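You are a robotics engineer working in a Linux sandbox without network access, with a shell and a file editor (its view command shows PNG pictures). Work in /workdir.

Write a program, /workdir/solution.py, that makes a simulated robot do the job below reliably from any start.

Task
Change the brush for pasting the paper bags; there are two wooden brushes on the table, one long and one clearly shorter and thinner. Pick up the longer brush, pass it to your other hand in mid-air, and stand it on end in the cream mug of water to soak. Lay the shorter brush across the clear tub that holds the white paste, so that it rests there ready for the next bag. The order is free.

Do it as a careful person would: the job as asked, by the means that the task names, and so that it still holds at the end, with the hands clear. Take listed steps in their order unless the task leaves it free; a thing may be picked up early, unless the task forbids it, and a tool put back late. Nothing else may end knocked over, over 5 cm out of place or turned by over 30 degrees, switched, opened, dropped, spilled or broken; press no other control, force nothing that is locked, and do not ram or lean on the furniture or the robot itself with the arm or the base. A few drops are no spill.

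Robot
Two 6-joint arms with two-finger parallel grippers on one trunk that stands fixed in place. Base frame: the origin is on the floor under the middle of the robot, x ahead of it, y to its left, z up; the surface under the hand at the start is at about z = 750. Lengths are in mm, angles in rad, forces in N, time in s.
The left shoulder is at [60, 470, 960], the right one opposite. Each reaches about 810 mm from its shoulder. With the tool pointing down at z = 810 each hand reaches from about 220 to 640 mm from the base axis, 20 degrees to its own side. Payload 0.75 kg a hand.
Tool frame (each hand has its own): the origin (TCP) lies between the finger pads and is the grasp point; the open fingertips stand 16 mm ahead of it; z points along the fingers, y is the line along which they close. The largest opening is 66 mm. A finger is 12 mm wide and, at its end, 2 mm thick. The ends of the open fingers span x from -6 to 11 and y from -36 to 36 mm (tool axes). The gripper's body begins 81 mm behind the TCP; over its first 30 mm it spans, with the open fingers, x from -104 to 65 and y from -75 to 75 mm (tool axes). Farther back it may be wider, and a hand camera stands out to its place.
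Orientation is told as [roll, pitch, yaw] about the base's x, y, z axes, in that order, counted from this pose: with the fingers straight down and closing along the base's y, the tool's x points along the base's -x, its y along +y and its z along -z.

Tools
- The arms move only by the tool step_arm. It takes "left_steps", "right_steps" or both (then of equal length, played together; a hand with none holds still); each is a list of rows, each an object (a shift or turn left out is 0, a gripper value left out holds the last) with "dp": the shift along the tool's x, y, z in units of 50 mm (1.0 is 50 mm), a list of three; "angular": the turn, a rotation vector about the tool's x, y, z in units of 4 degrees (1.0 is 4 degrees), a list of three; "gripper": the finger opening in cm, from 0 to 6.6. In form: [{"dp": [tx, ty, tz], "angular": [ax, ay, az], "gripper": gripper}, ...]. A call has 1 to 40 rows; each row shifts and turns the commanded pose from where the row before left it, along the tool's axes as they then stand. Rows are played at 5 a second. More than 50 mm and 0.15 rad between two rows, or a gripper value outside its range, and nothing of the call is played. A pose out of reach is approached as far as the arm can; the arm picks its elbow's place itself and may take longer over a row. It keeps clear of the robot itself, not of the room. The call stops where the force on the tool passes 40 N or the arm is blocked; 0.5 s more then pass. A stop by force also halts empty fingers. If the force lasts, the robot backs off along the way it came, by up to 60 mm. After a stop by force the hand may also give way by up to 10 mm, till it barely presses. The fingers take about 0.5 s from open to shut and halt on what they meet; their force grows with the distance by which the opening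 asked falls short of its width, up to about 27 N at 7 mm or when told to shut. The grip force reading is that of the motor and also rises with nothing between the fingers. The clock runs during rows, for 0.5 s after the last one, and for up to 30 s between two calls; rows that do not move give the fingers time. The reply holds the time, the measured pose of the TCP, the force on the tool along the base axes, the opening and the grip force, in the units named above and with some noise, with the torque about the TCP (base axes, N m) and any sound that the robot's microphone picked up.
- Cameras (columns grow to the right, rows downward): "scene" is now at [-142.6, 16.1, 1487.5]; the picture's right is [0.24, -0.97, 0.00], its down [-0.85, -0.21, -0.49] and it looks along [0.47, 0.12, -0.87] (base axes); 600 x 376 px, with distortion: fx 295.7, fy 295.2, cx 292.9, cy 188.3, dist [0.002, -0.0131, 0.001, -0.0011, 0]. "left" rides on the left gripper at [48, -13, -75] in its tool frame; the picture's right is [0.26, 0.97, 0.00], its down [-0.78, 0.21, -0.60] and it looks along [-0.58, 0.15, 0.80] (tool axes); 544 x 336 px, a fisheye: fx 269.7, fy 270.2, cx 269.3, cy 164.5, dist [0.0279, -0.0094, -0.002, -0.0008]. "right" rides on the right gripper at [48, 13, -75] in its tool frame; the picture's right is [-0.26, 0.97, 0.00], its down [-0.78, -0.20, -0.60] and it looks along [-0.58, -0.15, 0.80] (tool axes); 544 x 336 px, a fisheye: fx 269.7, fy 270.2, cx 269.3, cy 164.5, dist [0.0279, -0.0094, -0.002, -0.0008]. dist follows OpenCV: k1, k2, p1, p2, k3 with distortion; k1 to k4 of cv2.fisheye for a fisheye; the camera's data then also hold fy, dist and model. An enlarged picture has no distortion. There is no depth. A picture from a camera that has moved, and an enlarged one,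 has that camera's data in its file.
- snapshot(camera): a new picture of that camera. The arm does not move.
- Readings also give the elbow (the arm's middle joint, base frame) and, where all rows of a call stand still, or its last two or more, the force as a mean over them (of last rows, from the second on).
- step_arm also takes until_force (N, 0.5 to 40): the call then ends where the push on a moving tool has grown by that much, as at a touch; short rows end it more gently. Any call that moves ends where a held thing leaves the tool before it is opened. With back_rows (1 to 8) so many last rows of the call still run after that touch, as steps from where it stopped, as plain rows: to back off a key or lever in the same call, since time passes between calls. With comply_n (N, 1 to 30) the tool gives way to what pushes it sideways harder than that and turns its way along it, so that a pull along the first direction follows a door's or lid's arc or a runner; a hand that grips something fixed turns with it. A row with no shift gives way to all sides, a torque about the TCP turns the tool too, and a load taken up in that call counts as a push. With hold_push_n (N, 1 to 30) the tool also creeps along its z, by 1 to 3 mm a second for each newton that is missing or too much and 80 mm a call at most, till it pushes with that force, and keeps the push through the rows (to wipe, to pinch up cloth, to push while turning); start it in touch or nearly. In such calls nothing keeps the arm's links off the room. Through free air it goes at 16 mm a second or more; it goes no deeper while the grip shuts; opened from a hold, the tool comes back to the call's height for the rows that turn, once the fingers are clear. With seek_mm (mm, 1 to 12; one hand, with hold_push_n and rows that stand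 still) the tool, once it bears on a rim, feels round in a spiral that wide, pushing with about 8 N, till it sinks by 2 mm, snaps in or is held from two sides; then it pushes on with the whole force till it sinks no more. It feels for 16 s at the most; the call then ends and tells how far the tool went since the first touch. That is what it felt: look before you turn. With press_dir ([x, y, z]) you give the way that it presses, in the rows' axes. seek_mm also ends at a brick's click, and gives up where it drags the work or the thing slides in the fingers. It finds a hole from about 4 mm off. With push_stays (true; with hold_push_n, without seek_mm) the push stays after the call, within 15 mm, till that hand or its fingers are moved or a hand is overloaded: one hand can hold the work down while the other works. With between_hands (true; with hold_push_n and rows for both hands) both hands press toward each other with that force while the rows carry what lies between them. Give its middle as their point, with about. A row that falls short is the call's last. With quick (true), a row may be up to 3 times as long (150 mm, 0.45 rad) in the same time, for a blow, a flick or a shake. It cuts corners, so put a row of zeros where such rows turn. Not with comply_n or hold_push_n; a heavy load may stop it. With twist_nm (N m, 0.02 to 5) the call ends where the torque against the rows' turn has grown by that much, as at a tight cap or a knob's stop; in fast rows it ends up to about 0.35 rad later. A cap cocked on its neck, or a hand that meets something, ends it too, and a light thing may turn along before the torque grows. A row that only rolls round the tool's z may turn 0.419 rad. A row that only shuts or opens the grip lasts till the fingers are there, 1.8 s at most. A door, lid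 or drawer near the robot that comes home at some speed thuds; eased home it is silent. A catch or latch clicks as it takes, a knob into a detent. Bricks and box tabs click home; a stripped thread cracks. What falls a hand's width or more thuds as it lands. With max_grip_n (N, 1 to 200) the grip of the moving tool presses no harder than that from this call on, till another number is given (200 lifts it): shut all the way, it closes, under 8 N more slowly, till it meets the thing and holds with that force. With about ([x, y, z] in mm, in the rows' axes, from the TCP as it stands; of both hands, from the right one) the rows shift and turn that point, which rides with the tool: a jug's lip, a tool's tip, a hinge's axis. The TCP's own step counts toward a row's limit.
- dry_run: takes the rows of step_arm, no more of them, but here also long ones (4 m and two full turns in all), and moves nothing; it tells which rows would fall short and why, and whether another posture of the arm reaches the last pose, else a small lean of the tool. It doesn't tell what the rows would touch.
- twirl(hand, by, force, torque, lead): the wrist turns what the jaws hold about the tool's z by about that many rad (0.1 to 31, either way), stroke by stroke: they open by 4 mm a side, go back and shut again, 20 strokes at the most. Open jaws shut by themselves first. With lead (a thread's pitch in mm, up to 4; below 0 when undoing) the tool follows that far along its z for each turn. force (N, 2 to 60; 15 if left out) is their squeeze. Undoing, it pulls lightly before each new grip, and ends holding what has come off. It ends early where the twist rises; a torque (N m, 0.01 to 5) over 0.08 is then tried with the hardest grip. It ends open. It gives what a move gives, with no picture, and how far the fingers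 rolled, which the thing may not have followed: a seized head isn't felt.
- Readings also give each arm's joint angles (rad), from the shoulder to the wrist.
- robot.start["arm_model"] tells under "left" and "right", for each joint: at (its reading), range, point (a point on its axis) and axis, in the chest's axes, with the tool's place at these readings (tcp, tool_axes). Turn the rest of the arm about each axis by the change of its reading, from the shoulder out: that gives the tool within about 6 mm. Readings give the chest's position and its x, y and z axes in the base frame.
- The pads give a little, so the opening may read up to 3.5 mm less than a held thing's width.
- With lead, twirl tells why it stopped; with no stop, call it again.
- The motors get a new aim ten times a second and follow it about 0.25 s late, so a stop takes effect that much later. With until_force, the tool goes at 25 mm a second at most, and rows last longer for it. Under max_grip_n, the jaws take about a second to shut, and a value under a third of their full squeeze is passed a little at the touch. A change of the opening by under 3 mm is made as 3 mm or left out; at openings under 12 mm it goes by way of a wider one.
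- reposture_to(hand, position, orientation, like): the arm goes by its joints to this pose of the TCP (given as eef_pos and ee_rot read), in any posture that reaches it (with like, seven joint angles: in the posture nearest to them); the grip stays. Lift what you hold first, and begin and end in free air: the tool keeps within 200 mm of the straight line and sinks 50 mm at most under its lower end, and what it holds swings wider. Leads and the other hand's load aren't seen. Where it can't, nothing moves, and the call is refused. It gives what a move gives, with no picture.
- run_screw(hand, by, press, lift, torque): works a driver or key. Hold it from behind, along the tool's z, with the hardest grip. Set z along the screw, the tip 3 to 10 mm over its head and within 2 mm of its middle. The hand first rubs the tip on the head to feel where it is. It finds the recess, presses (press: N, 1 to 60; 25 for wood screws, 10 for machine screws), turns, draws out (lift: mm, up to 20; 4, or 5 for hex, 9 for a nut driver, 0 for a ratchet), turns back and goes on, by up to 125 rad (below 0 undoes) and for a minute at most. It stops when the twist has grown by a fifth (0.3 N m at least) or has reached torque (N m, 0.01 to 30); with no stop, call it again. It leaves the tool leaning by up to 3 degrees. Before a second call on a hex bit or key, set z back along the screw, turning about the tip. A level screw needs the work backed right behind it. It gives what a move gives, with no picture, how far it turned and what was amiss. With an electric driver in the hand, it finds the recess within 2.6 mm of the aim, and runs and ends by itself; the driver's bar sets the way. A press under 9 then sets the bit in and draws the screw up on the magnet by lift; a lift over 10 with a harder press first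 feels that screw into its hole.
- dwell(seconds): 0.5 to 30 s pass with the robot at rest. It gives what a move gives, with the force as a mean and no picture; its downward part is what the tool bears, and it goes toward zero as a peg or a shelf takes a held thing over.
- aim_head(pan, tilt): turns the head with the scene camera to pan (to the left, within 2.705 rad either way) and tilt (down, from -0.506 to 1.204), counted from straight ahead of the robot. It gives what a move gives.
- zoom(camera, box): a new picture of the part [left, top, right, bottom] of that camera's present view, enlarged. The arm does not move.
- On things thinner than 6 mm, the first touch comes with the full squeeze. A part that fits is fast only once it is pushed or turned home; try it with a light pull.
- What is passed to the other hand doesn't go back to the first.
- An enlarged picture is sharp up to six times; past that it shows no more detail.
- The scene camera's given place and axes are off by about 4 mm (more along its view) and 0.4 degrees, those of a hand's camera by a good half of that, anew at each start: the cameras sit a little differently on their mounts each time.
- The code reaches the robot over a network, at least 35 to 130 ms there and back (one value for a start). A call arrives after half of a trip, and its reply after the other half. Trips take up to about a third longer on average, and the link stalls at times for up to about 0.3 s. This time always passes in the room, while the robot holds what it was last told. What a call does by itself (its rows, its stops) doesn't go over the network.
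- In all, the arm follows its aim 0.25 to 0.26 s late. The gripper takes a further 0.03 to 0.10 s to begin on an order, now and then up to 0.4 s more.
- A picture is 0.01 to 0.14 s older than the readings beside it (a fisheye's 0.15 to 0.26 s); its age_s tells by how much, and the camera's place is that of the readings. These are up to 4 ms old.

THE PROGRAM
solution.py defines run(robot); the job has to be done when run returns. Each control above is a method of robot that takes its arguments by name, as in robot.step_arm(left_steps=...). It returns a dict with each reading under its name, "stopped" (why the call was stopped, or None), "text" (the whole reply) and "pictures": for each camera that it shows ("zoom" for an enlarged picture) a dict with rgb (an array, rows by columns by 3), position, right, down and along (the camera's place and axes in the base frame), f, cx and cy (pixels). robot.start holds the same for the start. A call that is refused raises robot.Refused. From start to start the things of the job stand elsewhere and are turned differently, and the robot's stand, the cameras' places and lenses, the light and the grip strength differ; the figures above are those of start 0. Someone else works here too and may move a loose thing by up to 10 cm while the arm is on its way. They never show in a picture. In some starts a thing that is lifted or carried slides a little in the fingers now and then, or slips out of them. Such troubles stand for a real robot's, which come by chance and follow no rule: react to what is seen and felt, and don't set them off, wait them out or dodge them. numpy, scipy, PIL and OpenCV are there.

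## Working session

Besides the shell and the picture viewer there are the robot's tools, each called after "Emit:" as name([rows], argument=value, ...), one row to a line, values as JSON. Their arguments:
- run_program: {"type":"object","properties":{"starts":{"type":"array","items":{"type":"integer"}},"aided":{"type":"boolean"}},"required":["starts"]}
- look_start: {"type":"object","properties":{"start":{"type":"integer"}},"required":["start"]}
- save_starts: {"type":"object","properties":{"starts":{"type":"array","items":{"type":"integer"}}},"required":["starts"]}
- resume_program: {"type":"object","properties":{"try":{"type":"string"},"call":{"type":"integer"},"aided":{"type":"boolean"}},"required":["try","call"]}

Start 0 reads:
time: 0.0
left_eef_pos: [335.7, 114.0, 1030.7]
left_ee_rot: [0.009, 0.005, 0.0]
left_ft_force: [0.7, -0.1, 0.4]
left_wrist_torque: [0.05, 0.02, -0.02]
left_width: 66.0
left_grasp_force: 0.1
left_joint angles: [0.913, 0.325, 0.0, 1.229, 0.0, 1.599, 0.911]
left_elbow: [152.8, 350.2, 1224.9]
right_eef_pos: [310.4, -170.5, 1083.8]
right_ee_rot: [-0.008, 0.007, 0.0]
right_ft_force: [0.2, 0.1, 0.4]
right_wrist_torque: [-0.04, 0.0, -0.02]
right_width: 66.0
right_grasp_force: 0.1
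right_joint angles: [0.874, 0.119, 0.0, 1.344, 0.002, 1.691, 0.873]
right_elbow: [121.1, -398.1, 1251.0]
chest position: [0.0, -0.0, 959.9]
chest axes: [[1.0, -0.0002, 0.0], [0.0002, 1.0, 0.0], [0.0, 0.0, 1.0]]
head pan, tilt: [0.244, 1.061]
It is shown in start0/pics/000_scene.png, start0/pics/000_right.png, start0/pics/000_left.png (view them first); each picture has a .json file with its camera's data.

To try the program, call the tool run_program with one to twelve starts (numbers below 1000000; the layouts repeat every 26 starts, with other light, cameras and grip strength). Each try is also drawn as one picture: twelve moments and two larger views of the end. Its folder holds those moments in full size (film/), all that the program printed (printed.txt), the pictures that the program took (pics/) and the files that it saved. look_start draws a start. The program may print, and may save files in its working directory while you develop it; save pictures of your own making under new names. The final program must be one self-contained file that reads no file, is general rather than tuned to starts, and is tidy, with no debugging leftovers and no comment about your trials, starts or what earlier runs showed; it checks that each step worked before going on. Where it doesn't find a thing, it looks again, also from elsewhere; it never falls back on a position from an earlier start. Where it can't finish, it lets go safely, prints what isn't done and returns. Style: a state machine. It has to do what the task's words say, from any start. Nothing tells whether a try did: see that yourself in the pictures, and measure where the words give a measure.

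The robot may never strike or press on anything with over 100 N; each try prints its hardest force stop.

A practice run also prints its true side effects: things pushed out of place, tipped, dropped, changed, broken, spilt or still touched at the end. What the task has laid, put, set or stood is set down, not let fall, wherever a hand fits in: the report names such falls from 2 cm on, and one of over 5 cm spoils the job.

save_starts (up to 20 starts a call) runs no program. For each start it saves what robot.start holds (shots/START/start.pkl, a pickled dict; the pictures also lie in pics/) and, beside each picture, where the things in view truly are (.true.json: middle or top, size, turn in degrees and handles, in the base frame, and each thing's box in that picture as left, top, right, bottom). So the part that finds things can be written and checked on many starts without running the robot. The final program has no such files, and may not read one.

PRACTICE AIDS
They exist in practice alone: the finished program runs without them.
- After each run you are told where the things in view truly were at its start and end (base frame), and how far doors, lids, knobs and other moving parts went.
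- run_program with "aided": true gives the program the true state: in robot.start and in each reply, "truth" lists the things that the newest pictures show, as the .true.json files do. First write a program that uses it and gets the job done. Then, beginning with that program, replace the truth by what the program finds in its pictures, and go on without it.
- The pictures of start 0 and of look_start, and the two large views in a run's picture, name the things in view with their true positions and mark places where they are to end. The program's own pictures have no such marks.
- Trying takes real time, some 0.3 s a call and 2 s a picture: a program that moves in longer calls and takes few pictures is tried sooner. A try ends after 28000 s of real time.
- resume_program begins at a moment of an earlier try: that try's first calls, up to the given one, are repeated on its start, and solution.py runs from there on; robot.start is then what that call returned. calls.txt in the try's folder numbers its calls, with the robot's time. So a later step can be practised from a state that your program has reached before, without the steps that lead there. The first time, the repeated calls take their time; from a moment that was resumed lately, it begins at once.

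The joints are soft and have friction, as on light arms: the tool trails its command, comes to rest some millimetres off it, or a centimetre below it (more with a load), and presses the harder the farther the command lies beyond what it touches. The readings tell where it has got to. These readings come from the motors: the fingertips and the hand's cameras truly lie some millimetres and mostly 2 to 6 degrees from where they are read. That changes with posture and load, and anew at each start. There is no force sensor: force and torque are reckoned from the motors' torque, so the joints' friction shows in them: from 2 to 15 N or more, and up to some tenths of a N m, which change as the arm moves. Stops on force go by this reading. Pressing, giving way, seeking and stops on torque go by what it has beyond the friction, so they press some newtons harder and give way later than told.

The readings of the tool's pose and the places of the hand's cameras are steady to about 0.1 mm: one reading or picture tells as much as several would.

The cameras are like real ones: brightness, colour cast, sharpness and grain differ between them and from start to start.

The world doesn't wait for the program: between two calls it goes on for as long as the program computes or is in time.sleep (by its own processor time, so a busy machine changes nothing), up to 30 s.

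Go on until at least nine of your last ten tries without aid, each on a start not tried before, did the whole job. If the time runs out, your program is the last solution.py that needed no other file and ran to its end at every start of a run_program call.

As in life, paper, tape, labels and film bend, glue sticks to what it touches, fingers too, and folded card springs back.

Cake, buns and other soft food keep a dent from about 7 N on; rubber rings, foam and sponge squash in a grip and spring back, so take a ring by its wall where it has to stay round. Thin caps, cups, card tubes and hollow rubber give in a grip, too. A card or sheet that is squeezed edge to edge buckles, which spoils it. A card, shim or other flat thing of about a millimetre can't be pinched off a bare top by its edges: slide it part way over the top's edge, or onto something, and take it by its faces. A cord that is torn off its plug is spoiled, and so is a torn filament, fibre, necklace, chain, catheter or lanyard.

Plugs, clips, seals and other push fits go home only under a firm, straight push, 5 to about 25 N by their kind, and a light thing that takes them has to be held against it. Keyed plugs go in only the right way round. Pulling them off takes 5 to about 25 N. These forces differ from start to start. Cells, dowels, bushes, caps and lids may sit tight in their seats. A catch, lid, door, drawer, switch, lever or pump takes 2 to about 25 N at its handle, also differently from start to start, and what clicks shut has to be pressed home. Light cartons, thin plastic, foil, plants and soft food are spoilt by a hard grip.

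```bash
cd /workdir && ls -laR . | head -50 && cat start0/pics/*.json && nproc && free -g && python3 -c "import cv2, scipy, numpy, sys; print(cv2.__version__, scipy.__version__, numpy.__version__, sys.version)"; pip list 2>/dev/null
```

```text
.:
total 16
drwxr-xr-x  4 agent agent 4096 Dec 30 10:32 .
drwxr-xr-x 22 root  root  4096 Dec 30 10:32 ..
drwxr-xr-x  2 agent agent 4096 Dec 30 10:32 pics
drwxr-xr-x  3 agent agent 4096 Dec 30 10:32 start0

./pics:
total 8
drwxr-xr-x 2 agent agent 4096 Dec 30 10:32 .
drwxr-xr-x 4 agent agent 4096 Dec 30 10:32 ..

./start0:
total 12
drwxr-xr-x 3 agent agent 4096 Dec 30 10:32 .
drwxr-xr-x 4 agent agent 4096 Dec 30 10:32 ..
drwxr-xr-x 2 agent agent 4096 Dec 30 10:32 pics

./start0/pics:
total 848
drwxr-xr-x 2 agent agent   4096 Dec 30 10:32 .
drwxr-xr-x 3 agent agent   4096 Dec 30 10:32 ..
-rw-r--r-- 1 agent agent    273 Jan  1  1970 000_left.json
-rw-r--r-- 1 agent agent 240701 Jan  1  1970 000_left.png
-rw-r--r-- 1 agent agent    274 Jan  1  1970 000_right.json
-rw-r--r-- 1 agent agent 266292 Jan  1  1970 000_right.png
-rw-r--r-- 1 agent agent    271 Jan  1  1970 000_scene.json
-rw-r--r-- 1 agent agent 331859 Jan  1  1970 000_scene.png
{"position": [288.4, 100.4, 1106.0], "right": [-0.2556, 0.9667, 0.0097], "down": [0.7793, 0.2002, 0.5939], "along": [0.5721, 0.1593, -0.8045], "f": 269.7, "cx": 269.3, "cy": 164.5, "fy": 270.2, "dist": [0.0279, -0.0094, -0.002, -0.0008], "model": "fisheye", "age_s": 0.175}{"position": [263.9, -157.2, 1159.6], "right": [0.2546, 0.967, -0.0101], "down": [0.7805, -0.1992, 0.5925], "along": [0.571, -0.1588, -0.8055], "f": 269.7, "cx": 269.3, "cy": 164.5, "fy": 270.2, "dist": [0.0279, -0.0094, -0.002, -0.0008], "model": "fisheye", "age_s": 0.239}{"position": [-142.6, 16.1, 1487.5], "right": [0.242, -0.9703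, 0.0], "down": [-0.8469, -0.2112, -0.488], "along": [0.4735, 0.1181, -0.8728], "f": 295.7, "cx": 292.9, "cy": 188.3, "fy": 295.2, "dist": [0.002, -0.0131, 0.001, -0.0011, 0], "model": "radial", "age_s": 0.043}2
               total        used        free      shared  buff/cache   available
Mem:               3           0           3           0           0           3
Swap:              0           0           0
4.12.0 1.16.1 2.3.5 3.13.15 (main, Aug  5 2026, 12:25:43) [GCC 15.3.0]
```

View /workdir/start0/pics/000_scene.png

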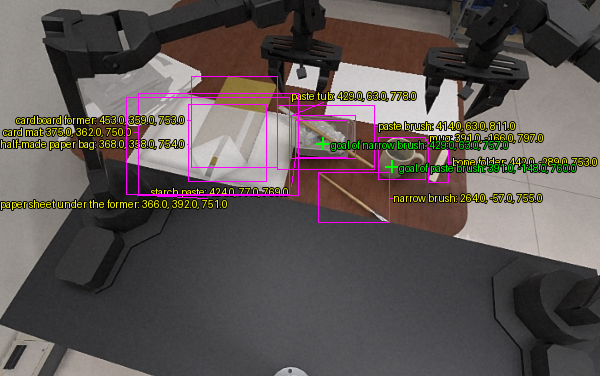

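View /workdir/start0/pics/000_right.png

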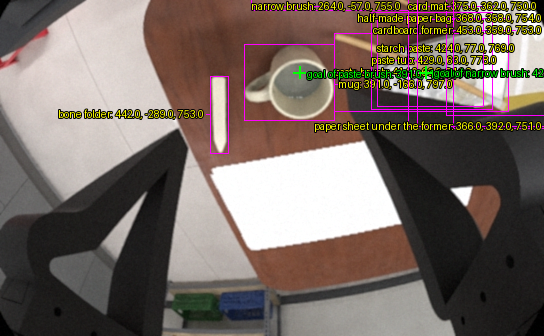

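View /workdir/start0/pics/000_left.png

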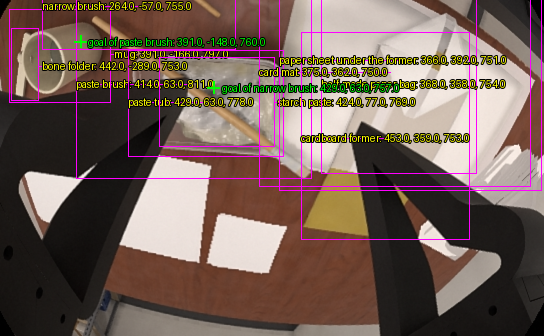

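Emit:
save_starts(starts=[0,1,2,3,4,5,6,7,8,9,10,11,12])

```text
shots/0: start.pkl, pics/000_scene.true.json, pics/000_right.true.json, pics/000_left.true.json
shots/1: start.pkl, pics/000_scene.true.json, pics/000_right.true.json, pics/000_left.true.json
shots/2: start.pkl, pics/000_scene.true.json, pics/000_right.true.json, pics/000_left.true.json
shots/3: start.pkl, pics/000_scene.true.json, pics/000_right.true.json, pics/000_left.true.json
shots/4: start.pkl, pics/000_scene.true.json, pics/000_right.true.json, pics/000_left.true.json
shots/5: start.pkl, pics/000_scene.true.json, pics/000_right.true.json, pics/000_left.true.json
shots/6: start.pkl, pics/000_scene.true.json, pics/000_right.true.json, pics/000_left.true.json
shots/7: start.pkl, pics/000_scene.true.json, pics/000_right.true.json, pics/000_left.true.json
shots/8: start.pkl, pics/000_scene.true.json, pics/000_right.true.json, pics/000_left.true.json
shots/9: start.pkl, pics/000_scene.true.json, pics/000_right.true.json, pics/000_left.true.json
shots/10: start.pkl, pics/000_scene.true.json, pics/000_right.true.json, pics/000_left.true.json
shots/11: start.pkl, pics/000_scene.true.json, pics/000_right.true.json, pics/000_left.true.json
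shots/12: start.pkl, pics/000_scene.true.json, pics/000_right.true.json, pics/000_left.true.json
```

Emit:
save_starts(starts=[13,14,15,16,17,18,19,20,21,22,23,24,25])

```text
shots/13: start.pkl, pics/000_scene.true.json, pics/000_right.true.json, pics/000_left.true.json
shots/14: start.pkl, pics/000_scene.true.json, pics/000_right.true.json, pics/000_left.true.json
shots/15: start.pkl, pics/000_scene.true.json, pics/000_right.true.json, pics/000_left.true.json
shots/16: start.pkl, pics/000_scene.true.json, pics/000_right.true.json, pics/000_left.true.json
shots/17: start.pkl, pics/000_scene.true.json, pics/000_right.true.json, pics/000_left.true.json
shots/18: start.pkl, pics/000_scene.true.json, pics/000_right.true.json, pics/000_left.true.json
shots/19: start.pkl, pics/000_scene.true.json, pics/000_right.true.json, pics/000_left.true.json
shots/20: start.pkl, pics/000_scene.true.json, pics/000_right.true.json, pics/000_left.true.json
shots/21: start.pkl, pics/000_scene.true.json, pics/000_right.true.json, pics/000_left.true.json
shots/22: start.pkl, pics/000_scene.true.json, pics/000_right.true.json, pics/000_left.true.json
shots/23: start.pkl, pics/000_scene.true.json, pics/000_right.true.json, pics/000_left.true.json
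shots/24: start.pkl, pics/000_scene.true.json, pics/000_right.true.json, pics/000_left.true.json
shots/25: start.pkl, pics/000_scene.true.json, pics/000_right.true.json, pics/000_left.true.json
```

```bash
cd /workdir && ls -R shots/0 && cat shots/0/pics/000_scene.true.json && python3 -c "
import pickle
s=pickle.load(open('shots/0/start.pkl','rb'))
def show(d,ind=0):
    for k,v in d.items():
        if isinstance(v,dict):
            print(' '*ind,k); show(v,ind+2)
        elif hasattr(v,'shape') and v.size>20: print(' '*ind,k,v.shape,v.dtype)
        else: print(' '*ind,repr(k),repr(v))
show(s)
"
```

```text
shots/0:
pics
start.pkl

shots/0/pics:
000_left.json
000_left.png
000_left.true.json
000_right.json
000_right.png
000_right.true.json
000_scene.json
000_scene.png
000_scene.true.json
{"time_s": 0.0, "things": [{"name": "paste brush", "centre": [414.0, 63.0, 811.0], "size": [341.0, 17.0, 12.0], "yaw": 64.0, "tilt": 0, "foot_top_z": [805.0, 818.0], "box": [277, 105, 374, 169]}, {"name": "mug", "centre": [391.0, -166.0, 797.0], "size": [116.0, 78.0, 95.0], "yaw": -89.0, "tilt": 0, "foot_top_z": [750.0, 845.0], "handles": [[392.0, -220.0, 805.0]], "box": [378, 137, 425, 179]}, {"name": "narrow brush", "centre": [264.0, -57.0, 755.0], "size": [248.0, 14.0, 10.0], "yaw": -118.0, "tilt": 1, "foot_top_z": [749.0, 761.0], "box": [318, 172, 389, 222]}, {"name": "paste tub", "centre": [429.0, 63.0, 778.0], "size": [178.0, 120.0, 56.0], "yaw": -81.0, "tilt": 0, "foot_top_z": [750.0, 806.0], "box": [291, 115, 355, 158]}, {"name": "starch paste", "centre": [424.0, 77.0, 769.0], "corners": [[475.0, 28.0, 765.0], [456.0, 144.0, 762.0], [378.0, 132.0, 763.0], [389.0, 13.0, 771.0]], "top_z": 794.0, "box": [295, 120, 347, 157]}, {"name": "half-made paper bag", "centre": [368.0, 358.0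, 754.0], "corners": [[503.0, 265.0, 753.0], [502.0, 454.0, 753.0], [295.0, 449.0, 754.0], [214.0, 348.0, 755.0]], "top_z": 769.0, "box": [188, 104, 266, 181]}, {"name": "bone folder", "centre": [442.0, -289.0, 753.0], "size": [144.0, 22.0, 7.0], "yaw": -18.0, "tilt": 0, "foot_top_z": [750.0, 757.0], "box": [428, 147, 448, 182]}, {"name": "card mat", "centre": [375.0, 362.0, 750.0], "corners": [[525.0, 568.0, 750.0], [238.0, 591.0, 750.0], [226.0, 138.0, 750.0], [509.0, 151.0, 750.0]], "top_z": 750.0, "own_corners": [[238.0, 591.0, 750.0], [226.0, 138.0, 750.0], [509.0, 151.0, 750.0], [525.0, 568.0, 750.0]], "lies_open": 1.0, "box": [138, 93, 298, 195]}, {"name": "cardboard former", "centre": [453.0, 359.0, 753.0], "size": [181.0, 381.0, 3.0], "yaw": -90.0, "tilt": 0, "foot_top_z": [751.0, 755.0], "box": [191, 76, 277, 167]}, {"name": "paper sheet under the former", "centre": [366.0, 392.0, 751.0], "corners": [[519.0, 189.0, 751.0], [508.0, 610.0, 750.0], [213.0, 618.0, 750.0], [224.0, 149.0, 751.0]], "top_z": 751.0, "own_corners": [[213.0, 618.0, 750.0], [224.0, 149.0, 751.0], [519.0, 189.0, 751.0], [508.0, 610.0, 750.0]], "lies_open": 1.0, "box": [126, 97, 289, 194]}]} 'stopped' None
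 'text' 'time: 0.0\nleft_eef_pos: [335.7, 114.0, 1030.7]\nleft_ee_rot: [0.009, 0.005, 0.0]\nleft_ft_force: [0.7, -0.1, 0.4]\nleft_wrist_torque: [0.05, 0.02, -0.02]\nleft_width: 66.0\nleft_grasp_force: 0.1\nleft_joint angles: [0.913, 0.325, 0.0, 1.229, 0.0, 1.599, 0.911]\nleft_elbow: [152.8, 350.2, 1224.9]\nright_eef_pos: [310.4, -170.5, 1083.8]\nright_ee_rot: [-0.008, 0.007, 0.0]\nright_ft_force: [0.2, 0.1, 0.4]\nright_wrist_torque: [-0.04, 0.0, -0.02]\nright_width: 66.0\nright_grasp_force: 0.1\nright_joint angles: [0.874, 0.119, 0.0, 1.344, 0.002, 1.691, 0.873]\nright_elbow: [121.1, -398.1, 1251.0]\nchest position: [0.0, -0.0, 959.9]\nchest axes: [[1.0, -0.0002, 0.0], [0.0002, 1.0, 0.0], [0.0, 0.0, 1.0]]\nhead pan, tilt: [0.244, 1.061]'
 'time' 0.0
 'left_eef_pos' [335.7, 114.0, 1030.7]
 'left_ee_rot' [0.009, 0.005, 0.0]
 'left_ft_force' [0.7, -0.1, 0.4]
 'left_wrist_torque' [0.05, 0.02, -0.02]
 'left_width' 66.0
 'left_grasp_force' 0.1
 'left_joint angles' [0.913, 0.325, 0.0, 1.229, 0.0, 1.599, 0.911]
 'left_elbow' [152.8, 350.2, 1224.9]
 'right_eef_pos' [310.4, -170.5, 1083.8]
 'right_ee_rot' [-0.008, 0.007, 0.0]
 'right_ft_force' [0.2, 0.1, 0.4]
 'right_wrist_torque' [-0.04, 0.0, -0.02]
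 'right_width' 66.0
 'right_grasp_force' 0.1
 'right_joint angles' [0.874, 0.119, 0.0, 1.344, 0.002, 1.691, 0.873]
 'right_elbow' [121.1, -398.1, 1251.0]
 'chest position' [0.0, -0.0, 959.9]
 'chest axes' [[1.0, -0.0002, 0.0], [0.0002, 1.0, 0.0], [0.0, 0.0, 1.0]]
 'head pan, tilt' [0.244, 1.061]
 pictures
   scene
     'position' array([-142.6,   16.1, 1487.5])
     'right' array([ 0.242 , -0.9703,  0.    ])
     'down' array([-0.8469, -0.2112, -0.488 ])
     'along' array([ 0.4735,  0.1181, -0.8728])
     'f' 295.7
     'cx' 292.9
     'cy' 188.3
     'fy' 295.2
     'dist' array([ 0.002 , -0.0131,  0.001 , -0.0011,  0.    ])
     'model' 'radial'
     'age_s' 0.043
     rgb (376, 600, 3) uint8
   right
     'position' array([ 263.9, -157.2, 1159.6])
     'right' array([ 0.2546,  0.967 , -0.0101])
     'down' array([ 0.7805, -0.1992,  0.5925])
     'along' array([ 0.571 , -0.1588, -0.8055])
     'f' 269.7
     'cx' 269.3
     'cy' 164.5
     'fy' 270.2
     'dist' array([ 0.0279, -0.0094, -0.002 , -0.0008])
     'model' 'fisheye'
     'age_s' 0.239
     rgb (336, 544, 3) uint8
   left
     'position' array([ 288.4,  100.4, 1106. ])
     'right' array([-0.2556,  0.9667,  0.0097])
     'down' array([0.7793, 0.2002, 0.5939])
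     'along' array([ 0.5721,  0.1593, -0.8045])
     'f' 269.7
     'cx' 269.3
     'cy' 164.5
     'fy' 270.2
     'dist' array([ 0.0279, -0.0094, -0.002 , -0.0008])
     'model' 'fisheye'
     'age_s' 0.175
     rgb (336, 544, 3) uint8
 arm_model
   left
     'at' [0.91193, 0.3255, 0.0, 1.22801, 0.0, 1.59872, 0.91071]
     'range' [[-3.05433, 3.05433], [-1.81514, 1.22173], [0.0, 0.0], [0.03491, 3.10669], [-3.05433, 3.05433], [-1.8326, 2.19911], [-3.05433, 3.05433]]
     'point' [[60.0, 470.0, -48.0], [60.0, 470.0, 0.0], [60.0, 470.0, 0.0], [153.3, 349.5, 265.2], [275.7, 191.4, 268.7], [336.9, 112.4, 270.4], [336.2, 113.2, 165.7]]
     'axis' [[0.0, 0.0, -1.0], [0.7907, 0.6122, 0.0], [0.0, 0.0, 0.0], [0.7907, 0.6122, 0.0], [-0.6121, 0.7906, -0.0173], [0.7907, 0.6122, 0.0001], [0.0065, -0.0085, 0.9999]]
     'slides' [False, False, False, False, False, False, False]
     'tcp' [335.7, 114.0, 70.7]
     'tool_axes' [[-1.0, 0.0005, 0.0057], [0.0006, 1.0, 0.0085], [-0.0057, 0.0085, -0.9999]]
   right
     'at' [0.87389, 0.11816, 0.0, 1.3439, 0.00105, 1.6914, 0.87214]
     'range' [[-3.05433, 3.05433], [-1.81514, 1.22173], [0.0, 0.0], [0.03491, 3.10669], [-3.05433, 3.05433], [-1.8326, 2.19911], [-3.05433, 3.05433]]
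     'point' [[60.0, -470.0, -48.1], [60.0, -470.0, 0.0], [60.0, -470.0, 0.0], [120.7, -397.5, 290.9], [248.3, -245.1, 312.6], [312.1, -168.8, 323.4], [311.2, -169.7, 218.7]]
     'axis' [[0.0, 0.0, 1.0], [-0.7669, 0.6418, 0.0], [0.0, 0.0, 0.0], [-0.7669, 0.6418, 0.0], [0.638, 0.7623, 0.1085], [-0.7669, 0.6417, 0.001], [-0.0084, -0.0085, -0.9999]]
     'slides' [False, False, False, False, False, False, False]
     'tcp' [310.5, -170.5, 123.7]
     'tool_axes' [[-1.0, -0.001, 0.0076], [-0.0011, 1.0, -0.0085], [-0.0076, -0.0085, -0.9999]]
```

```bash
cd /workdir && mkdir -p dev && cat > dev/list.py <<'E'
import json,pickle,sys
for s in range(26):
    t=json.load(open(f'shots/{s}/pics/000_scene.true.json'))['things']
    st=pickle.load(open(f'shots/{s}/start.pkl','rb'))
    print('---',s,st['left_eef_pos'],st['right_eef_pos'],st['chest position'],st['head pan, tilt'],st['pictures']['scene']['position'], round(st['pictures']['scene']['f']))
    for th in t:
        if th['name'] in('paste brush','narrow brush','mug','paste tub','bone folder'):
            print('   ',th['name'],th['centre'],th['size'],th['yaw'],th['tilt'],th['foot_top_z'],th.get('handles',''))
    print('    ',[th['name'] for th in t if th['name'] not in('paste brush','narrow brush','mug','paste tub','bone folder')])
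E
python3 dev/list.py
python3 - <<'E'
from PIL import Image
for k in range(0,26,9):
    W=Image.new('RGB',(1800,376*3))
    for i,s in enumerate(range(k,min(26,k+9))):
        W.paste(Image.open(f'/workdir/shots/{s}/pics/000_scene.png'),(600*(i%3),376*(i//3)))
    W.save(f'/workdir/dev/m{k}.png')
E
```

```text
--- 0 [335.7, 114.0, 1030.7] [310.4, -170.5, 1083.8] [0.0, -0.0, 959.9] [0.244, 1.061] [-142.6   16.1 1487.5] 296
    paste brush [414.0, 63.0, 811.0] [341.0, 17.0, 12.0] 64.0 0 [805.0, 818.0] 
    mug [391.0, -166.0, 797.0] [116.0, 78.0, 95.0] -89.0 0 [750.0, 845.0] [[392.0, -220.0, 805.0]]
    narrow brush [264.0, -57.0, 755.0] [248.0, 14.0, 10.0] -118.0 1 [749.0, 761.0] 
    paste tub [429.0, 63.0, 778.0] [178.0, 120.0, 56.0] -81.0 0 [750.0, 806.0] 
    bone folder [442.0, -289.0, 753.0] [144.0, 22.0, 7.0] -18.0 0 [750.0, 757.0] 
     ['starch paste', 'half-made paper bag', 'card mat', 'cardboard former', 'paper sheet under the former']
--- 1 [332.2, 123.6, 1030.5] [331.7, -123.9, 1030.2] [0.1, -0.1, 959.9] [0.005, 0.86] [-1.2860e+02  4.0000e-01  1.5021e+03] 309
    paste brush [364.0, 63.0, 811.0] [341.0, 17.0, 12.0] 64.0 0 [805.0, 818.0] 
    mug [392.0, -180.0, 797.0] [116.0, 78.0, 95.0] -157.0 0 [750.0, 845.0] [[342.0, -202.0, 805.0]]
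    narrow brush [255.0, -31.0, 755.0] [248.0, 14.0, 10.0] 99.0 1 [749.0, 761.0] 
    paste tub [379.0, 64.0, 778.0] [178.0, 120.0, 56.0] -81.0 0 [750.0, 806.0] 
    bone folder [392.0, -289.0, 753.0] [144.0, 22.0, 7.0] -18.0 0 [750.0, 757.0] 
     ['starch paste', 'half-made paper bag', 'card mat', 'cardboard former', 'paper sheet under the former', 'spare blank', 'spare blank', 'spare blank', 'spare blank', 'spare blank', 'spare blank']
--- 2 [336.2, 249.7, 1032.1] [348.3, -64.1, 1029.9] [-0.1, -0.0, 960.1] [-0.04, 1.005] [-137.    -2.8 1491.4] 290
    paste brush [414.0, 163.0, 811.0] [341.0, 17.0, 12.0] 64.0 0 [805.0, 818.0] 
    mug [424.0, -69.0, 797.0] [116.0, 78.0, 95.0] 30.0 0 [750.0, 845.0] [[471.0, -42.0, 805.0]]
    narrow brush [243.0, 45.0, 755.0] [248.0, 14.0, 10.0] -113.0 1 [749.0, 761.0] 
    paste tub [429.0, 163.0, 778.0] [178.0, 120.0, 56.0] -81.0 0 [750.0, 806.0] 
    bone folder [442.0, -189.0, 753.0] [144.0, 22.0, 7.0] -18.0 0 [750.0, 757.0] 
     ['starch paste', 'half-made paper bag', 'card mat', 'cardboard former', 'paper sheet under the former', 'spare blank', 'spare blank', 'spare blank', 'spare blank', 'spare blank', 'spare blank']
--- 3 [187.5, 470.2, 913.7] [187.7, -469.9, 913.9] [-0.1, 0.0, 960.1] [0.375, 1.052] [-144.7   24.5 1488.2] 264
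    paste brush [264.0, 338.0, 811.0] [341.0, 17.0, 12.0] 109.0 1 [805.0, 818.0] 
    mug [412.0, 158.0, 797.0] [116.0, 78.0, 95.0] -135.0 0 [750.0, 845.0] [[374.0, 120.0, 805.0]]
    narrow brush [239.0, 183.0, 755.0] [248.0, 14.0, 10.0] 138.0 1 [749.0, 761.0] 
    paste tub [282.0, 349.0, 778.0] [178.0, 120.0, 56.0] -35.0 0 [750.0, 806.0] 
     ['starch paste', 'cardboard former', 'card mat', 'paper sheet under the former', 'small paper sheet', 'small paper sheet', 'small paper sheet', 'small paper sheet', 'spare blank', 'spare blank', 'spare blank', 'spare blank']
--- 4 [320.9, 151.2, 1055.5] [322.5, -146.1, 1031.0] [-0.0, -0.1, 960.0] [0.105, 1.023] [-138.5    7.1 1490.1] 280
    paste brush [364.0, 113.0, 811.0] [341.0, 17.0, 12.0] 64.0 0 [805.0, 818.0] 
    mug [372.0, -128.0, 797.0] [116.0, 78.0, 95.0] 165.0 0 [750.0, 845.0] [[320.0, -115.0, 805.0]]
    narrow brush [250.0, -111.0, 755.0] [248.0, 14.0, 10.0] 91.0 1 [748.0, 761.0] 
    paste tub [379.0, 114.0, 778.0] [178.0, 120.0, 56.0] -81.0 0 [750.0, 806.0] 
    bone folder [392.0, -239.0, 753.0] [144.0, 22.0, 7.0] -18.0 0 [750.0, 757.0] 
     ['starch paste', 'half-made paper bag', 'card mat', 'cardboard former', 'paper sheet under the former', 'spare blank', 'spare blank', 'spare blank', 'spare blank', 'spare blank', 'spare blank']
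--- 5 [328.2, 135.1, 1030.1] [344.3, -81.3, 1029.9] [-0.0, -0.1, 960.2] [-0.037, 0.845] [-127.8   -2.9 1503.4] 326
    paste brush [464.0, 113.0, 811.0] [341.0, 17.0, 12.0] 64.0 0 [805.0, 818.0] 
    mug [461.0, -114.0, 797.0] [116.0, 78.0, 95.0] -159.0 0 [750.0, 845.0] [[411.0, -133.0, 805.0]]
    narrow brush [288.0, -77.0, 755.0] [248.0, 14.0, 10.0] -112.0 1 [749.0, 761.0] 
    paste tub [479.0, 114.0, 778.0] [178.0, 120.0, 56.0] -81.0 0 [750.0, 806.0] 
    bone folder [492.0, -239.0, 753.0] [144.0, 22.0, 7.0] -18.0 0 [750.0, 757.0] 
     ['starch paste', 'half-made paper bag', 'card mat', 'paper sheet under the former', 'cardboard former']
--- 6 [336.4, 293.8, 1136.7] [289.5, -14.2, 1052.6] [0.0, -0.1, 960.0] [0.438, 1.134] [-151.5   26.  1482.9] 263
    paste brush [414.0, 163.0, 811.0] [341.0, 17.0, 12.0] 64.0 0 [805.0, 818.0] 
    mug [440.0, -48.0, 797.0] [116.0, 78.0, 95.0] -90.0 0 [750.0, 845.0] [[440.0, -102.0, 805.0]]
    narrow brush [238.0, 90.0, 755.0] [248.0, 14.0, 10.0] -76.0 1 [749.0, 761.0] 
    paste tub [429.0, 163.0, 778.0] [178.0, 120.0, 56.0] -81.0 0 [750.0, 806.0] 
    bone folder [442.0, -189.0, 753.0] [144.0, 22.0, 7.0] -18.0 0 [750.0, 757.0] 
     ['starch paste', 'half-made paper bag', 'card mat', 'paper sheet under the former', 'cardboard former']
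--- 7 [271.4, 103.2, 1086.0] [319.5, -152.3, 1032.1] [0.0, -0.2, 959.9] [-0.391, 1.025] [-143.4  -26.2 1490. ] 269
    paste brush [464.0, 13.0, 811.0] [341.0, 17.0, 12.0] 64.0 0 [805.0, 818.0] 
    mug [487.0, -227.0, 797.0] [116.0, 78.0, 95.0] 168.0 0 [750.0, 845.0] [[435.0, -217.0, 805.0]]
    narrow brush [320.0, -26.0, 755.0] [248.0, 14.0, 10.0] -63.0 1 [749.0, 761.0] 
    paste tub [479.0, 14.0, 778.0] [178.0, 120.0, 56.0] -81.0 0 [750.0, 806.0] 
    bone folder [492.0, -339.0, 753.0] [144.0, 22.0, 7.0] -18.0 0 [750.0, 757.0] 
     ['starch paste', 'half-made paper bag', 'card mat', 'paper sheet under the former']
--- 8 [278.8, 80.3, 1075.9] [305.4, -180.5, 1119.0] [-0.0, 0.0, 960.0] [-0.108, 1.059] [-140.9   -7.1 1487.7] 279
    paste brush [414.0, 63.0, 811.0] [341.0, 17.0, 12.0] 64.0 0 [805.0, 818.0] 
    mug [388.0, -186.0, 797.0] [116.0, 78.0, 95.0] 2.0 0 [750.0, 845.0] [[441.0, -184.0, 805.0]]
    narrow brush [239.0, -112.0, 755.0] [248.0, 14.0, 10.0] -95.0 1 [749.0, 761.0] 
    paste tub [429.0, 64.0, 778.0] [178.0, 120.0, 56.0] -81.0 0 [750.0, 806.0] 
    bone folder [442.0, -289.0, 753.0] [144.0, 22.0, 7.0] -18.0 0 [750.0, 757.0] 
     ['starch paste', 'half-made paper bag', 'card mat']
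--- 9 [395.8, 469.7, 1036.4] [251.0, -381.3, 1134.8] [-0.0, -0.1, 960.0] [-0.546, 0.972] [-145.4  -37.4 1493.7] 278
    paste brush [408.0, -178.0, 811.0] [341.0, 17.0, 12.0] 19.0 0 [805.0, 818.0] 
    mug [258.0, -360.0, 797.0] [116.0, 78.0, 95.0] -135.0 0 [750.0, 845.0] [[221.0, -398.0, 805.0]]
    narrow brush [257.0, -181.0, 755.0] [248.0, 14.0, 10.0] 50.0 1 [749.0, 761.0] 
    paste tub [419.0, -188.0, 778.0] [178.0, 120.0, 56.0] -126.0 0 [750.0, 806.0] 
    bone folder [179.0, -446.0, 753.0] [144.0, 22.0, 7.0] -63.0 0 [750.0, 757.0] 
     []
--- 10 [348.4, 232.0, 1068.3] [268.3, -109.9, 1066.5] [0.3, 0.0, 960.0] [0.159, 1.021] [-138.9   10.9 1490.2] 264
    paste brush [464.0, 113.0, 811.0] [341.0, 17.0, 12.0] 64.0 0 [805.0, 818.0] 
    mug [457.0, -120.0, 797.0] [116.0, 78.0, 95.0] 88.0 0 [750.0, 845.0] [[459.0, -67.0, 805.0]]
    narrow brush [335.0, -11.0, 755.0] [248.0, 14.0, 10.0] -100.0 1 [749.0, 761.0] 
    paste tub [479.0, 114.0, 778.0] [178.0, 120.0, 56.0] -81.0 0 [750.0, 806.0] 
    bone folder [492.0, -239.0, 753.0] [144.0, 22.0, 7.0] -18.0 0 [750.0, 757.0] 
     ['starch paste', 'half-made paper bag', 'card mat', 'paper sheet under the former', 'cardboard former']
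--- 11 [298.1, 192.3, 1129.1] [286.0, -48.3, 1066.4] [-0.1, 0.1, 960.2] [-0.218, 0.96] [-135.9  -15.7 1494.6] 257
    paste brush [414.0, 163.0, 811.0] [341.0, 17.0, 12.0] 64.0 0 [805.0, 818.0] 
    mug [463.0, -100.0, 797.0] [116.0, 78.0, 95.0] 177.0 0 [750.0, 845.0] [[410.0, -97.0, 805.0]]
    narrow brush [234.0, 76.0, 755.0] [248.0, 14.0, 10.0] 100.0 1 [749.0, 761.0] 
    paste tub [429.0, 164.0, 778.0] [178.0, 120.0, 56.0] -81.0 0 [750.0, 806.0] 
    bone folder [442.0, -189.0, 753.0] [144.0, 22.0, 7.0] -18.0 0 [750.0, 757.0] 
     ['starch paste']
--- 12 [372.4, 190.5, 1030.5] [320.0, -151.9, 1031.4] [-0.1, -0.0, 960.0] [0.276, 0.937] [-135.6   20.2 1496.3] 306
    paste brush [414.0, 63.0, 811.0] [341.0, 17.0, 12.0] 64.0 0 [805.0, 818.0] 
    mug [448.0, -184.0, 797.0] [116.0, 78.0, 95.0] 87.0 0 [750.0, 845.0] [[451.0, -131.0, 805.0]]
    narrow brush [221.0, -20.0, 755.0] [248.0, 14.0, 10.0] -92.0 1 [749.0, 761.0] 
    paste tub [429.0, 64.0, 778.0] [178.0, 120.0, 56.0] -81.0 0 [750.0, 806.0] 
    bone folder [442.0, -289.0, 753.0] [144.0, 22.0, 7.0] -18.0 0 [750.0, 757.0] 
     ['starch paste', 'half-made paper bag', 'card mat', 'cardboard former', 'paper sheet under the former']
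--- 13 [340.6, 243.5, 1064.4] [343.7, -87.1, 1030.1] [-0.0, 0.1, 960.0] [0.431, 1.038] [-145.3   28.4 1489.1] 284
    paste brush [514.0, 163.0, 811.0] [341.0, 17.0, 12.0] 64.0 0 [805.0, 818.0] 
    mug [525.0, -75.0, 797.0] [116.0, 78.0, 95.0] -75.0 0 [750.0, 845.0] [[539.0, -127.0, 805.0]]
    narrow brush [357.0, 111.0, 755.0] [248.0, 14.0, 10.0] 110.0 1 [749.0, 761.0] 
    paste tub [529.0, 164.0, 778.0] [178.0, 120.0, 56.0] -81.0 0 [750.0, 806.0] 
    bone folder [542.0, -189.0, 753.0] [144.0, 22.0, 7.0] -18.0 0 [750.0, 757.0] 
     ['starch paste', 'half-made paper bag', 'card mat', 'paper sheet under the former', 'cardboard former']
--- 14 [308.0, 283.7, 1147.5] [288.7, -31.2, 1087.4] [-0.1, -0.1, 960.1] [0.276, 0.976] [-137.9   19.6 1493.4] 295
    paste brush [414.0, 163.0, 811.0] [341.0, 17.0, 12.0] 64.0 0 [805.0, 818.0] 
    mug [384.0, -75.0, 797.0] [116.0, 78.0, 95.0] -109.0 0 [750.0, 845.0] [[367.0, -126.0, 805.0]]
    narrow brush [243.0, 78.0, 755.0] [248.0, 14.0, 10.0] -94.0 1 [749.0, 761.0] 
    paste tub [429.0, 163.0, 778.0] [178.0, 120.0, 56.0] -81.0 0 [750.0, 806.0] 
    bone folder [442.0, -189.0, 753.0] [144.0, 22.0, 7.0] -18.0 0 [750.0, 757.0] 
     ['starch paste', 'half-made paper bag', 'card mat']
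--- 15 [284.6, 56.9, 1073.6] [360.9, -211.7, 1065.1] [0.1, 0.0, 960.0] [0.08, 0.756] [-123.8    6.7 1510.6] 284
    paste brush [464.0, 13.0, 811.0] [341.0, 17.0, 12.0] 64.0 0 [805.0, 818.0] 
    mug [508.0, -247.0, 797.0] [116.0, 78.0, 95.0] 179.0 0 [750.0, 845.0] [[454.0, -246.0, 805.0]]
    narrow brush [374.0, -139.0, 755.0] [248.0, 14.0, 10.0] -86.0 1 [749.0, 761.0] 
    paste tub [479.0, 13.0, 778.0] [178.0, 120.0, 56.0] -81.0 0 [750.0, 806.0] 
    bone folder [492.0, -339.0, 753.0] [144.0, 22.0, 7.0] -18.0 0 [750.0, 757.0] 
     ['starch paste', 'half-made paper bag', 'card mat', 'paper sheet under the former']
--- 16 [335.7, 113.5, 1029.7] [360.9, -211.2, 1057.2] [0.1, 0.1, 959.9] [0.119, 1.021] [-138.5    8.2 1490.3] 274
    paste brush [414.0, 63.0, 811.0] [341.0, 17.0, 12.0] 64.0 0 [805.0, 818.0] 
    mug [463.0, -185.0, 797.0] [116.0, 78.0, 95.0] 163.0 0 [750.0, 845.0] [[411.0, -170.0, 805.0]]
    narrow brush [260.0, -84.0, 755.0] [248.0, 14.0, 10.0] 72.0 1 [749.0, 761.0] 
    paste tub [429.0, 63.0, 778.0] [178.0, 120.0, 56.0] -81.0 0 [750.0, 806.0] 
    bone folder [442.0, -289.0, 753.0] [144.0, 22.0, 7.0] -18.0 0 [750.0, 757.0] 
     ['starch paste', 'half-made paper bag', 'card mat', 'cardboard former', 'paper sheet under the former', 'spare blank', 'spare blank']
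--- 17 [297.6, 192.4, 1088.8] [337.9, -105.5, 1030.8] [-0.2, 0.0, 960.1] [-0.052, 0.922] [-131.9   -4.  1497.5] 275
    paste brush [514.0, 163.0, 811.0] [341.0, 17.0, 12.0] 64.0 0 [805.0, 818.0] 
    mug [538.0, -67.0, 797.0] [116.0, 78.0, 95.0] 159.0 0 [750.0, 845.0] [[488.0, -48.0, 805.0]]
    narrow brush [377.0, 66.0, 755.0] [248.0, 14.0, 10.0] -103.0 1 [749.0, 761.0] 
    paste tub [529.0, 163.0, 778.0] [178.0, 120.0, 56.0] -81.0 0 [750.0, 806.0] 
    bone folder [542.0, -189.0, 753.0] [144.0, 22.0, 7.0] -18.0 0 [750.0, 757.0] 
     ['starch paste']
--- 18 [367.3, 199.7, 1030.7] [274.5, -93.5, 1092.0] [0.0, 0.1, 960.1] [-0.202, 0.899] [-132.3  -15.4 1499.1] 291
    paste brush [464.0, 113.0, 811.0] [341.0, 17.0, 12.0] 64.0 0 [805.0, 818.0] 
    mug [521.0, -126.0, 797.0] [116.0, 78.0, 95.0] -82.0 0 [750.0, 845.0] [[528.0, -179.0, 805.0]]
    narrow brush [334.0, -91.0, 755.0] [248.0, 14.0, 10.0] 160.0 1 [749.0, 761.0] 
    paste tub [479.0, 113.0, 778.0] [178.0, 120.0, 56.0] -81.0 0 [750.0, 806.0] 
    bone folder [492.0, -239.0, 753.0] [144.0, 22.0, 7.0] -18.0 0 [750.0, 757.0] 
     ['starch paste', 'half-made paper bag', 'card mat', 'paper sheet under the former', 'cardboard former']
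--- 19 [421.3, 276.2, 1031.1] [353.1, -30.2, 1029.1] [-0.0, 0.1, 959.8] [0.171, 0.997] [-137.4   12.  1492. ] 250
    paste brush [364.0, 163.0, 811.0] [341.0, 17.0, 12.0] 64.0 0 [805.0, 818.0] 
    mug [379.0, -80.0, 797.0] [116.0, 78.0, 95.0] -177.0 0 [750.0, 845.0] [[326.0, -82.0, 805.0]]
    narrow brush [216.0, -20.0, 755.0] [248.0, 14.0, 10.0] -78.0 1 [749.0, 761.0] 
    paste tub [379.0, 164.0, 778.0] [178.0, 120.0, 56.0] -81.0 0 [750.0, 806.0] 
    bone folder [392.0, -189.0, 753.0] [144.0, 22.0, 7.0] -18.0 0 [750.0, 757.0] 
     ['starch paste', 'cardboard former', 'half-made paper bag', 'card mat', 'paper sheet under the former', 'small paper sheet', 'small paper sheet', 'small paper sheet', 'small paper sheet', 'small paper sheet', 'spare blank']
--- 20 [291.4, 202.0, 1127.2] [284.2, -56.9, 1076.7] [-0.0, 0.0, 960.0] [0.251, 1.026] [-140.5   17.2 1489.9] 254
    paste brush [414.0, 163.0, 811.0] [341.0, 17.0, 12.0] 64.0 0 [805.0, 818.0] 
    mug [391.0, -78.0, 797.0] [116.0, 78.0, 95.0] -31.0 0 [750.0, 845.0] [[437.0, -106.0, 805.0]]
    narrow brush [249.0, 41.0, 755.0] [248.0, 14.0, 10.0] 105.0 1 [749.0, 761.0] 
    paste tub [429.0, 163.0, 778.0] [178.0, 120.0, 56.0] -81.0 0 [750.0, 806.0] 
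    bone folder [442.0, -189.0, 753.0] [144.0, 22.0, 7.0] -18.0 0 [750.0, 757.0] 
     ['starch paste']
--- 21 [300.0, 189.0, 1120.0] [283.0, -64.2, 1089.0] [0.1, 0.1, 960.1] [0.323, 1.107] [-147.    20.1 1484.6] 294
    paste brush [414.0, 163.0, 811.0] [341.0, 17.0, 12.0] 64.0 0 [805.0, 818.0] 
    mug [475.0, -87.0, 797.0] [116.0, 78.0, 95.0] -176.0 0 [750.0, 845.0] [[422.0, -91.0, 805.0]]
    narrow brush [243.0, 81.0, 755.0] [248.0, 14.0, 10.0] 109.0 1 [749.0, 761.0] 
    paste tub [429.0, 163.0, 778.0] [178.0, 120.0, 56.0] -81.0 0 [750.0, 806.0] 
    bone folder [442.0, -189.0, 753.0] [144.0, 22.0, 7.0] -18.0 0 [750.0, 757.0] 
     ['starch paste']
--- 22 [315.4, 161.2, 1065.3] [313.9, -163.5, 1051.7] [-0.2, 0.0, 960.1] [-0.07, 1.012] [-137.6   -4.8 1490.9] 315
    paste brush [414.0, 63.0, 811.0] [341.0, 17.0, 12.0] 64.0 0 [805.0, 818.0] 
    mug [433.0, -177.0, 797.0] [116.0, 78.0, 95.0] -99.0 0 [750.0, 845.0] [[425.0, -230.0, 805.0]]
    narrow brush [275.0, -44.0, 755.0] [248.0, 14.0, 10.0] -81.0 1 [749.0, 761.0] 
    paste tub [429.0, 64.0, 778.0] [178.0, 120.0, 56.0] -81.0 0 [750.0, 806.0] 
    bone folder [442.0, -289.0, 753.0] [144.0, 22.0, 7.0] -18.0 0 [750.0, 757.0] 
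     ['starch paste', 'half-made paper bag', 'card mat', 'paper sheet under the former', 'cardboard former']
--- 23 [330.6, 126.7, 1031.2] [320.8, -150.1, 1031.4] [-0.1, -0.2, 960.1] [-0.124, 1.098] [-143.6   -7.9 1485.2] 323
    paste brush [414.0, 63.0, 811.0] [341.0, 17.0, 12.0] 64.0 0 [805.0, 818.0] 
    mug [420.0, -186.0, 797.0] [116.0, 78.0, 95.0] 16.0 0 [750.0, 845.0] [[472.0, -172.0, 805.0]]
    narrow brush [269.0, -97.0, 755.0] [248.0, 14.0, 10.0] -79.0 1 [749.0, 761.0] 
    paste tub [429.0, 64.0, 778.0] [178.0, 120.0, 56.0] -81.0 0 [750.0, 806.0] 
    bone folder [442.0, -289.0, 753.0] [144.0, 22.0, 7.0] -18.0 0 [750.0, 757.0] 
     ['starch paste', 'half-made paper bag', 'card mat', 'cardboard former', 'paper sheet under the former']
--- 24 [291.7, 753.5, 1096.7] [336.3, -110.4, 1030.3] [-0.1, -0.1, 959.9] [0.122, 0.812] [-126.7    9.8 1506. ] 303
    paste brush [614.0, 163.0, 811.0] [341.0, 17.0, 12.0] 64.0 0 [805.0, 818.0] 
    mug [639.0, -74.0, 797.0] [116.0, 78.0, 95.0] 169.0 0 [750.0, 845.0] [[587.0, -63.0, 805.0]]
    narrow brush [463.0, -25.0, 755.0] [248.0, 14.0, 10.0] 58.0 1 [749.0, 761.0] 
    paste tub [629.0, 163.0, 778.0] [178.0, 120.0, 56.0] -81.0 0 [750.0, 806.0] 
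    bone folder [642.0, -189.0, 753.0] [144.0, 22.0, 7.0] -18.0 0 [750.0, 757.0] 
     []
--- 25 [302.6, 183.9, 1123.1] [351.3, -45.2, 1029.0] [-0.0, 0.0, 959.9] [0.192, 0.791] [-126.6   15.7 1507.6] 274
    paste brush [414.0, 163.0, 811.0] [341.0, 17.0, 12.0] 64.0 0 [805.0, 818.0] 
    mug [461.0, -67.0, 797.0] [116.0, 78.0, 95.0] -17.0 0 [750.0, 845.0] [[512.0, -83.0, 805.0]]
    narrow brush [250.0, 41.0, 755.0] [248.0, 14.0, 10.0] -89.0 1 [749.0, 761.0] 
    paste tub [429.0, 164.0, 778.0] [178.0, 120.0, 56.0] -81.0 0 [750.0, 806.0] 
    bone folder [442.0, -189.0, 753.0] [144.0, 22.0, 7.0] -18.0 0 [750.0, 757.0] 
     ['starch paste', 'spare blank', 'spare blank', 'spare blank', 'spare blank', 'spare blank']
```

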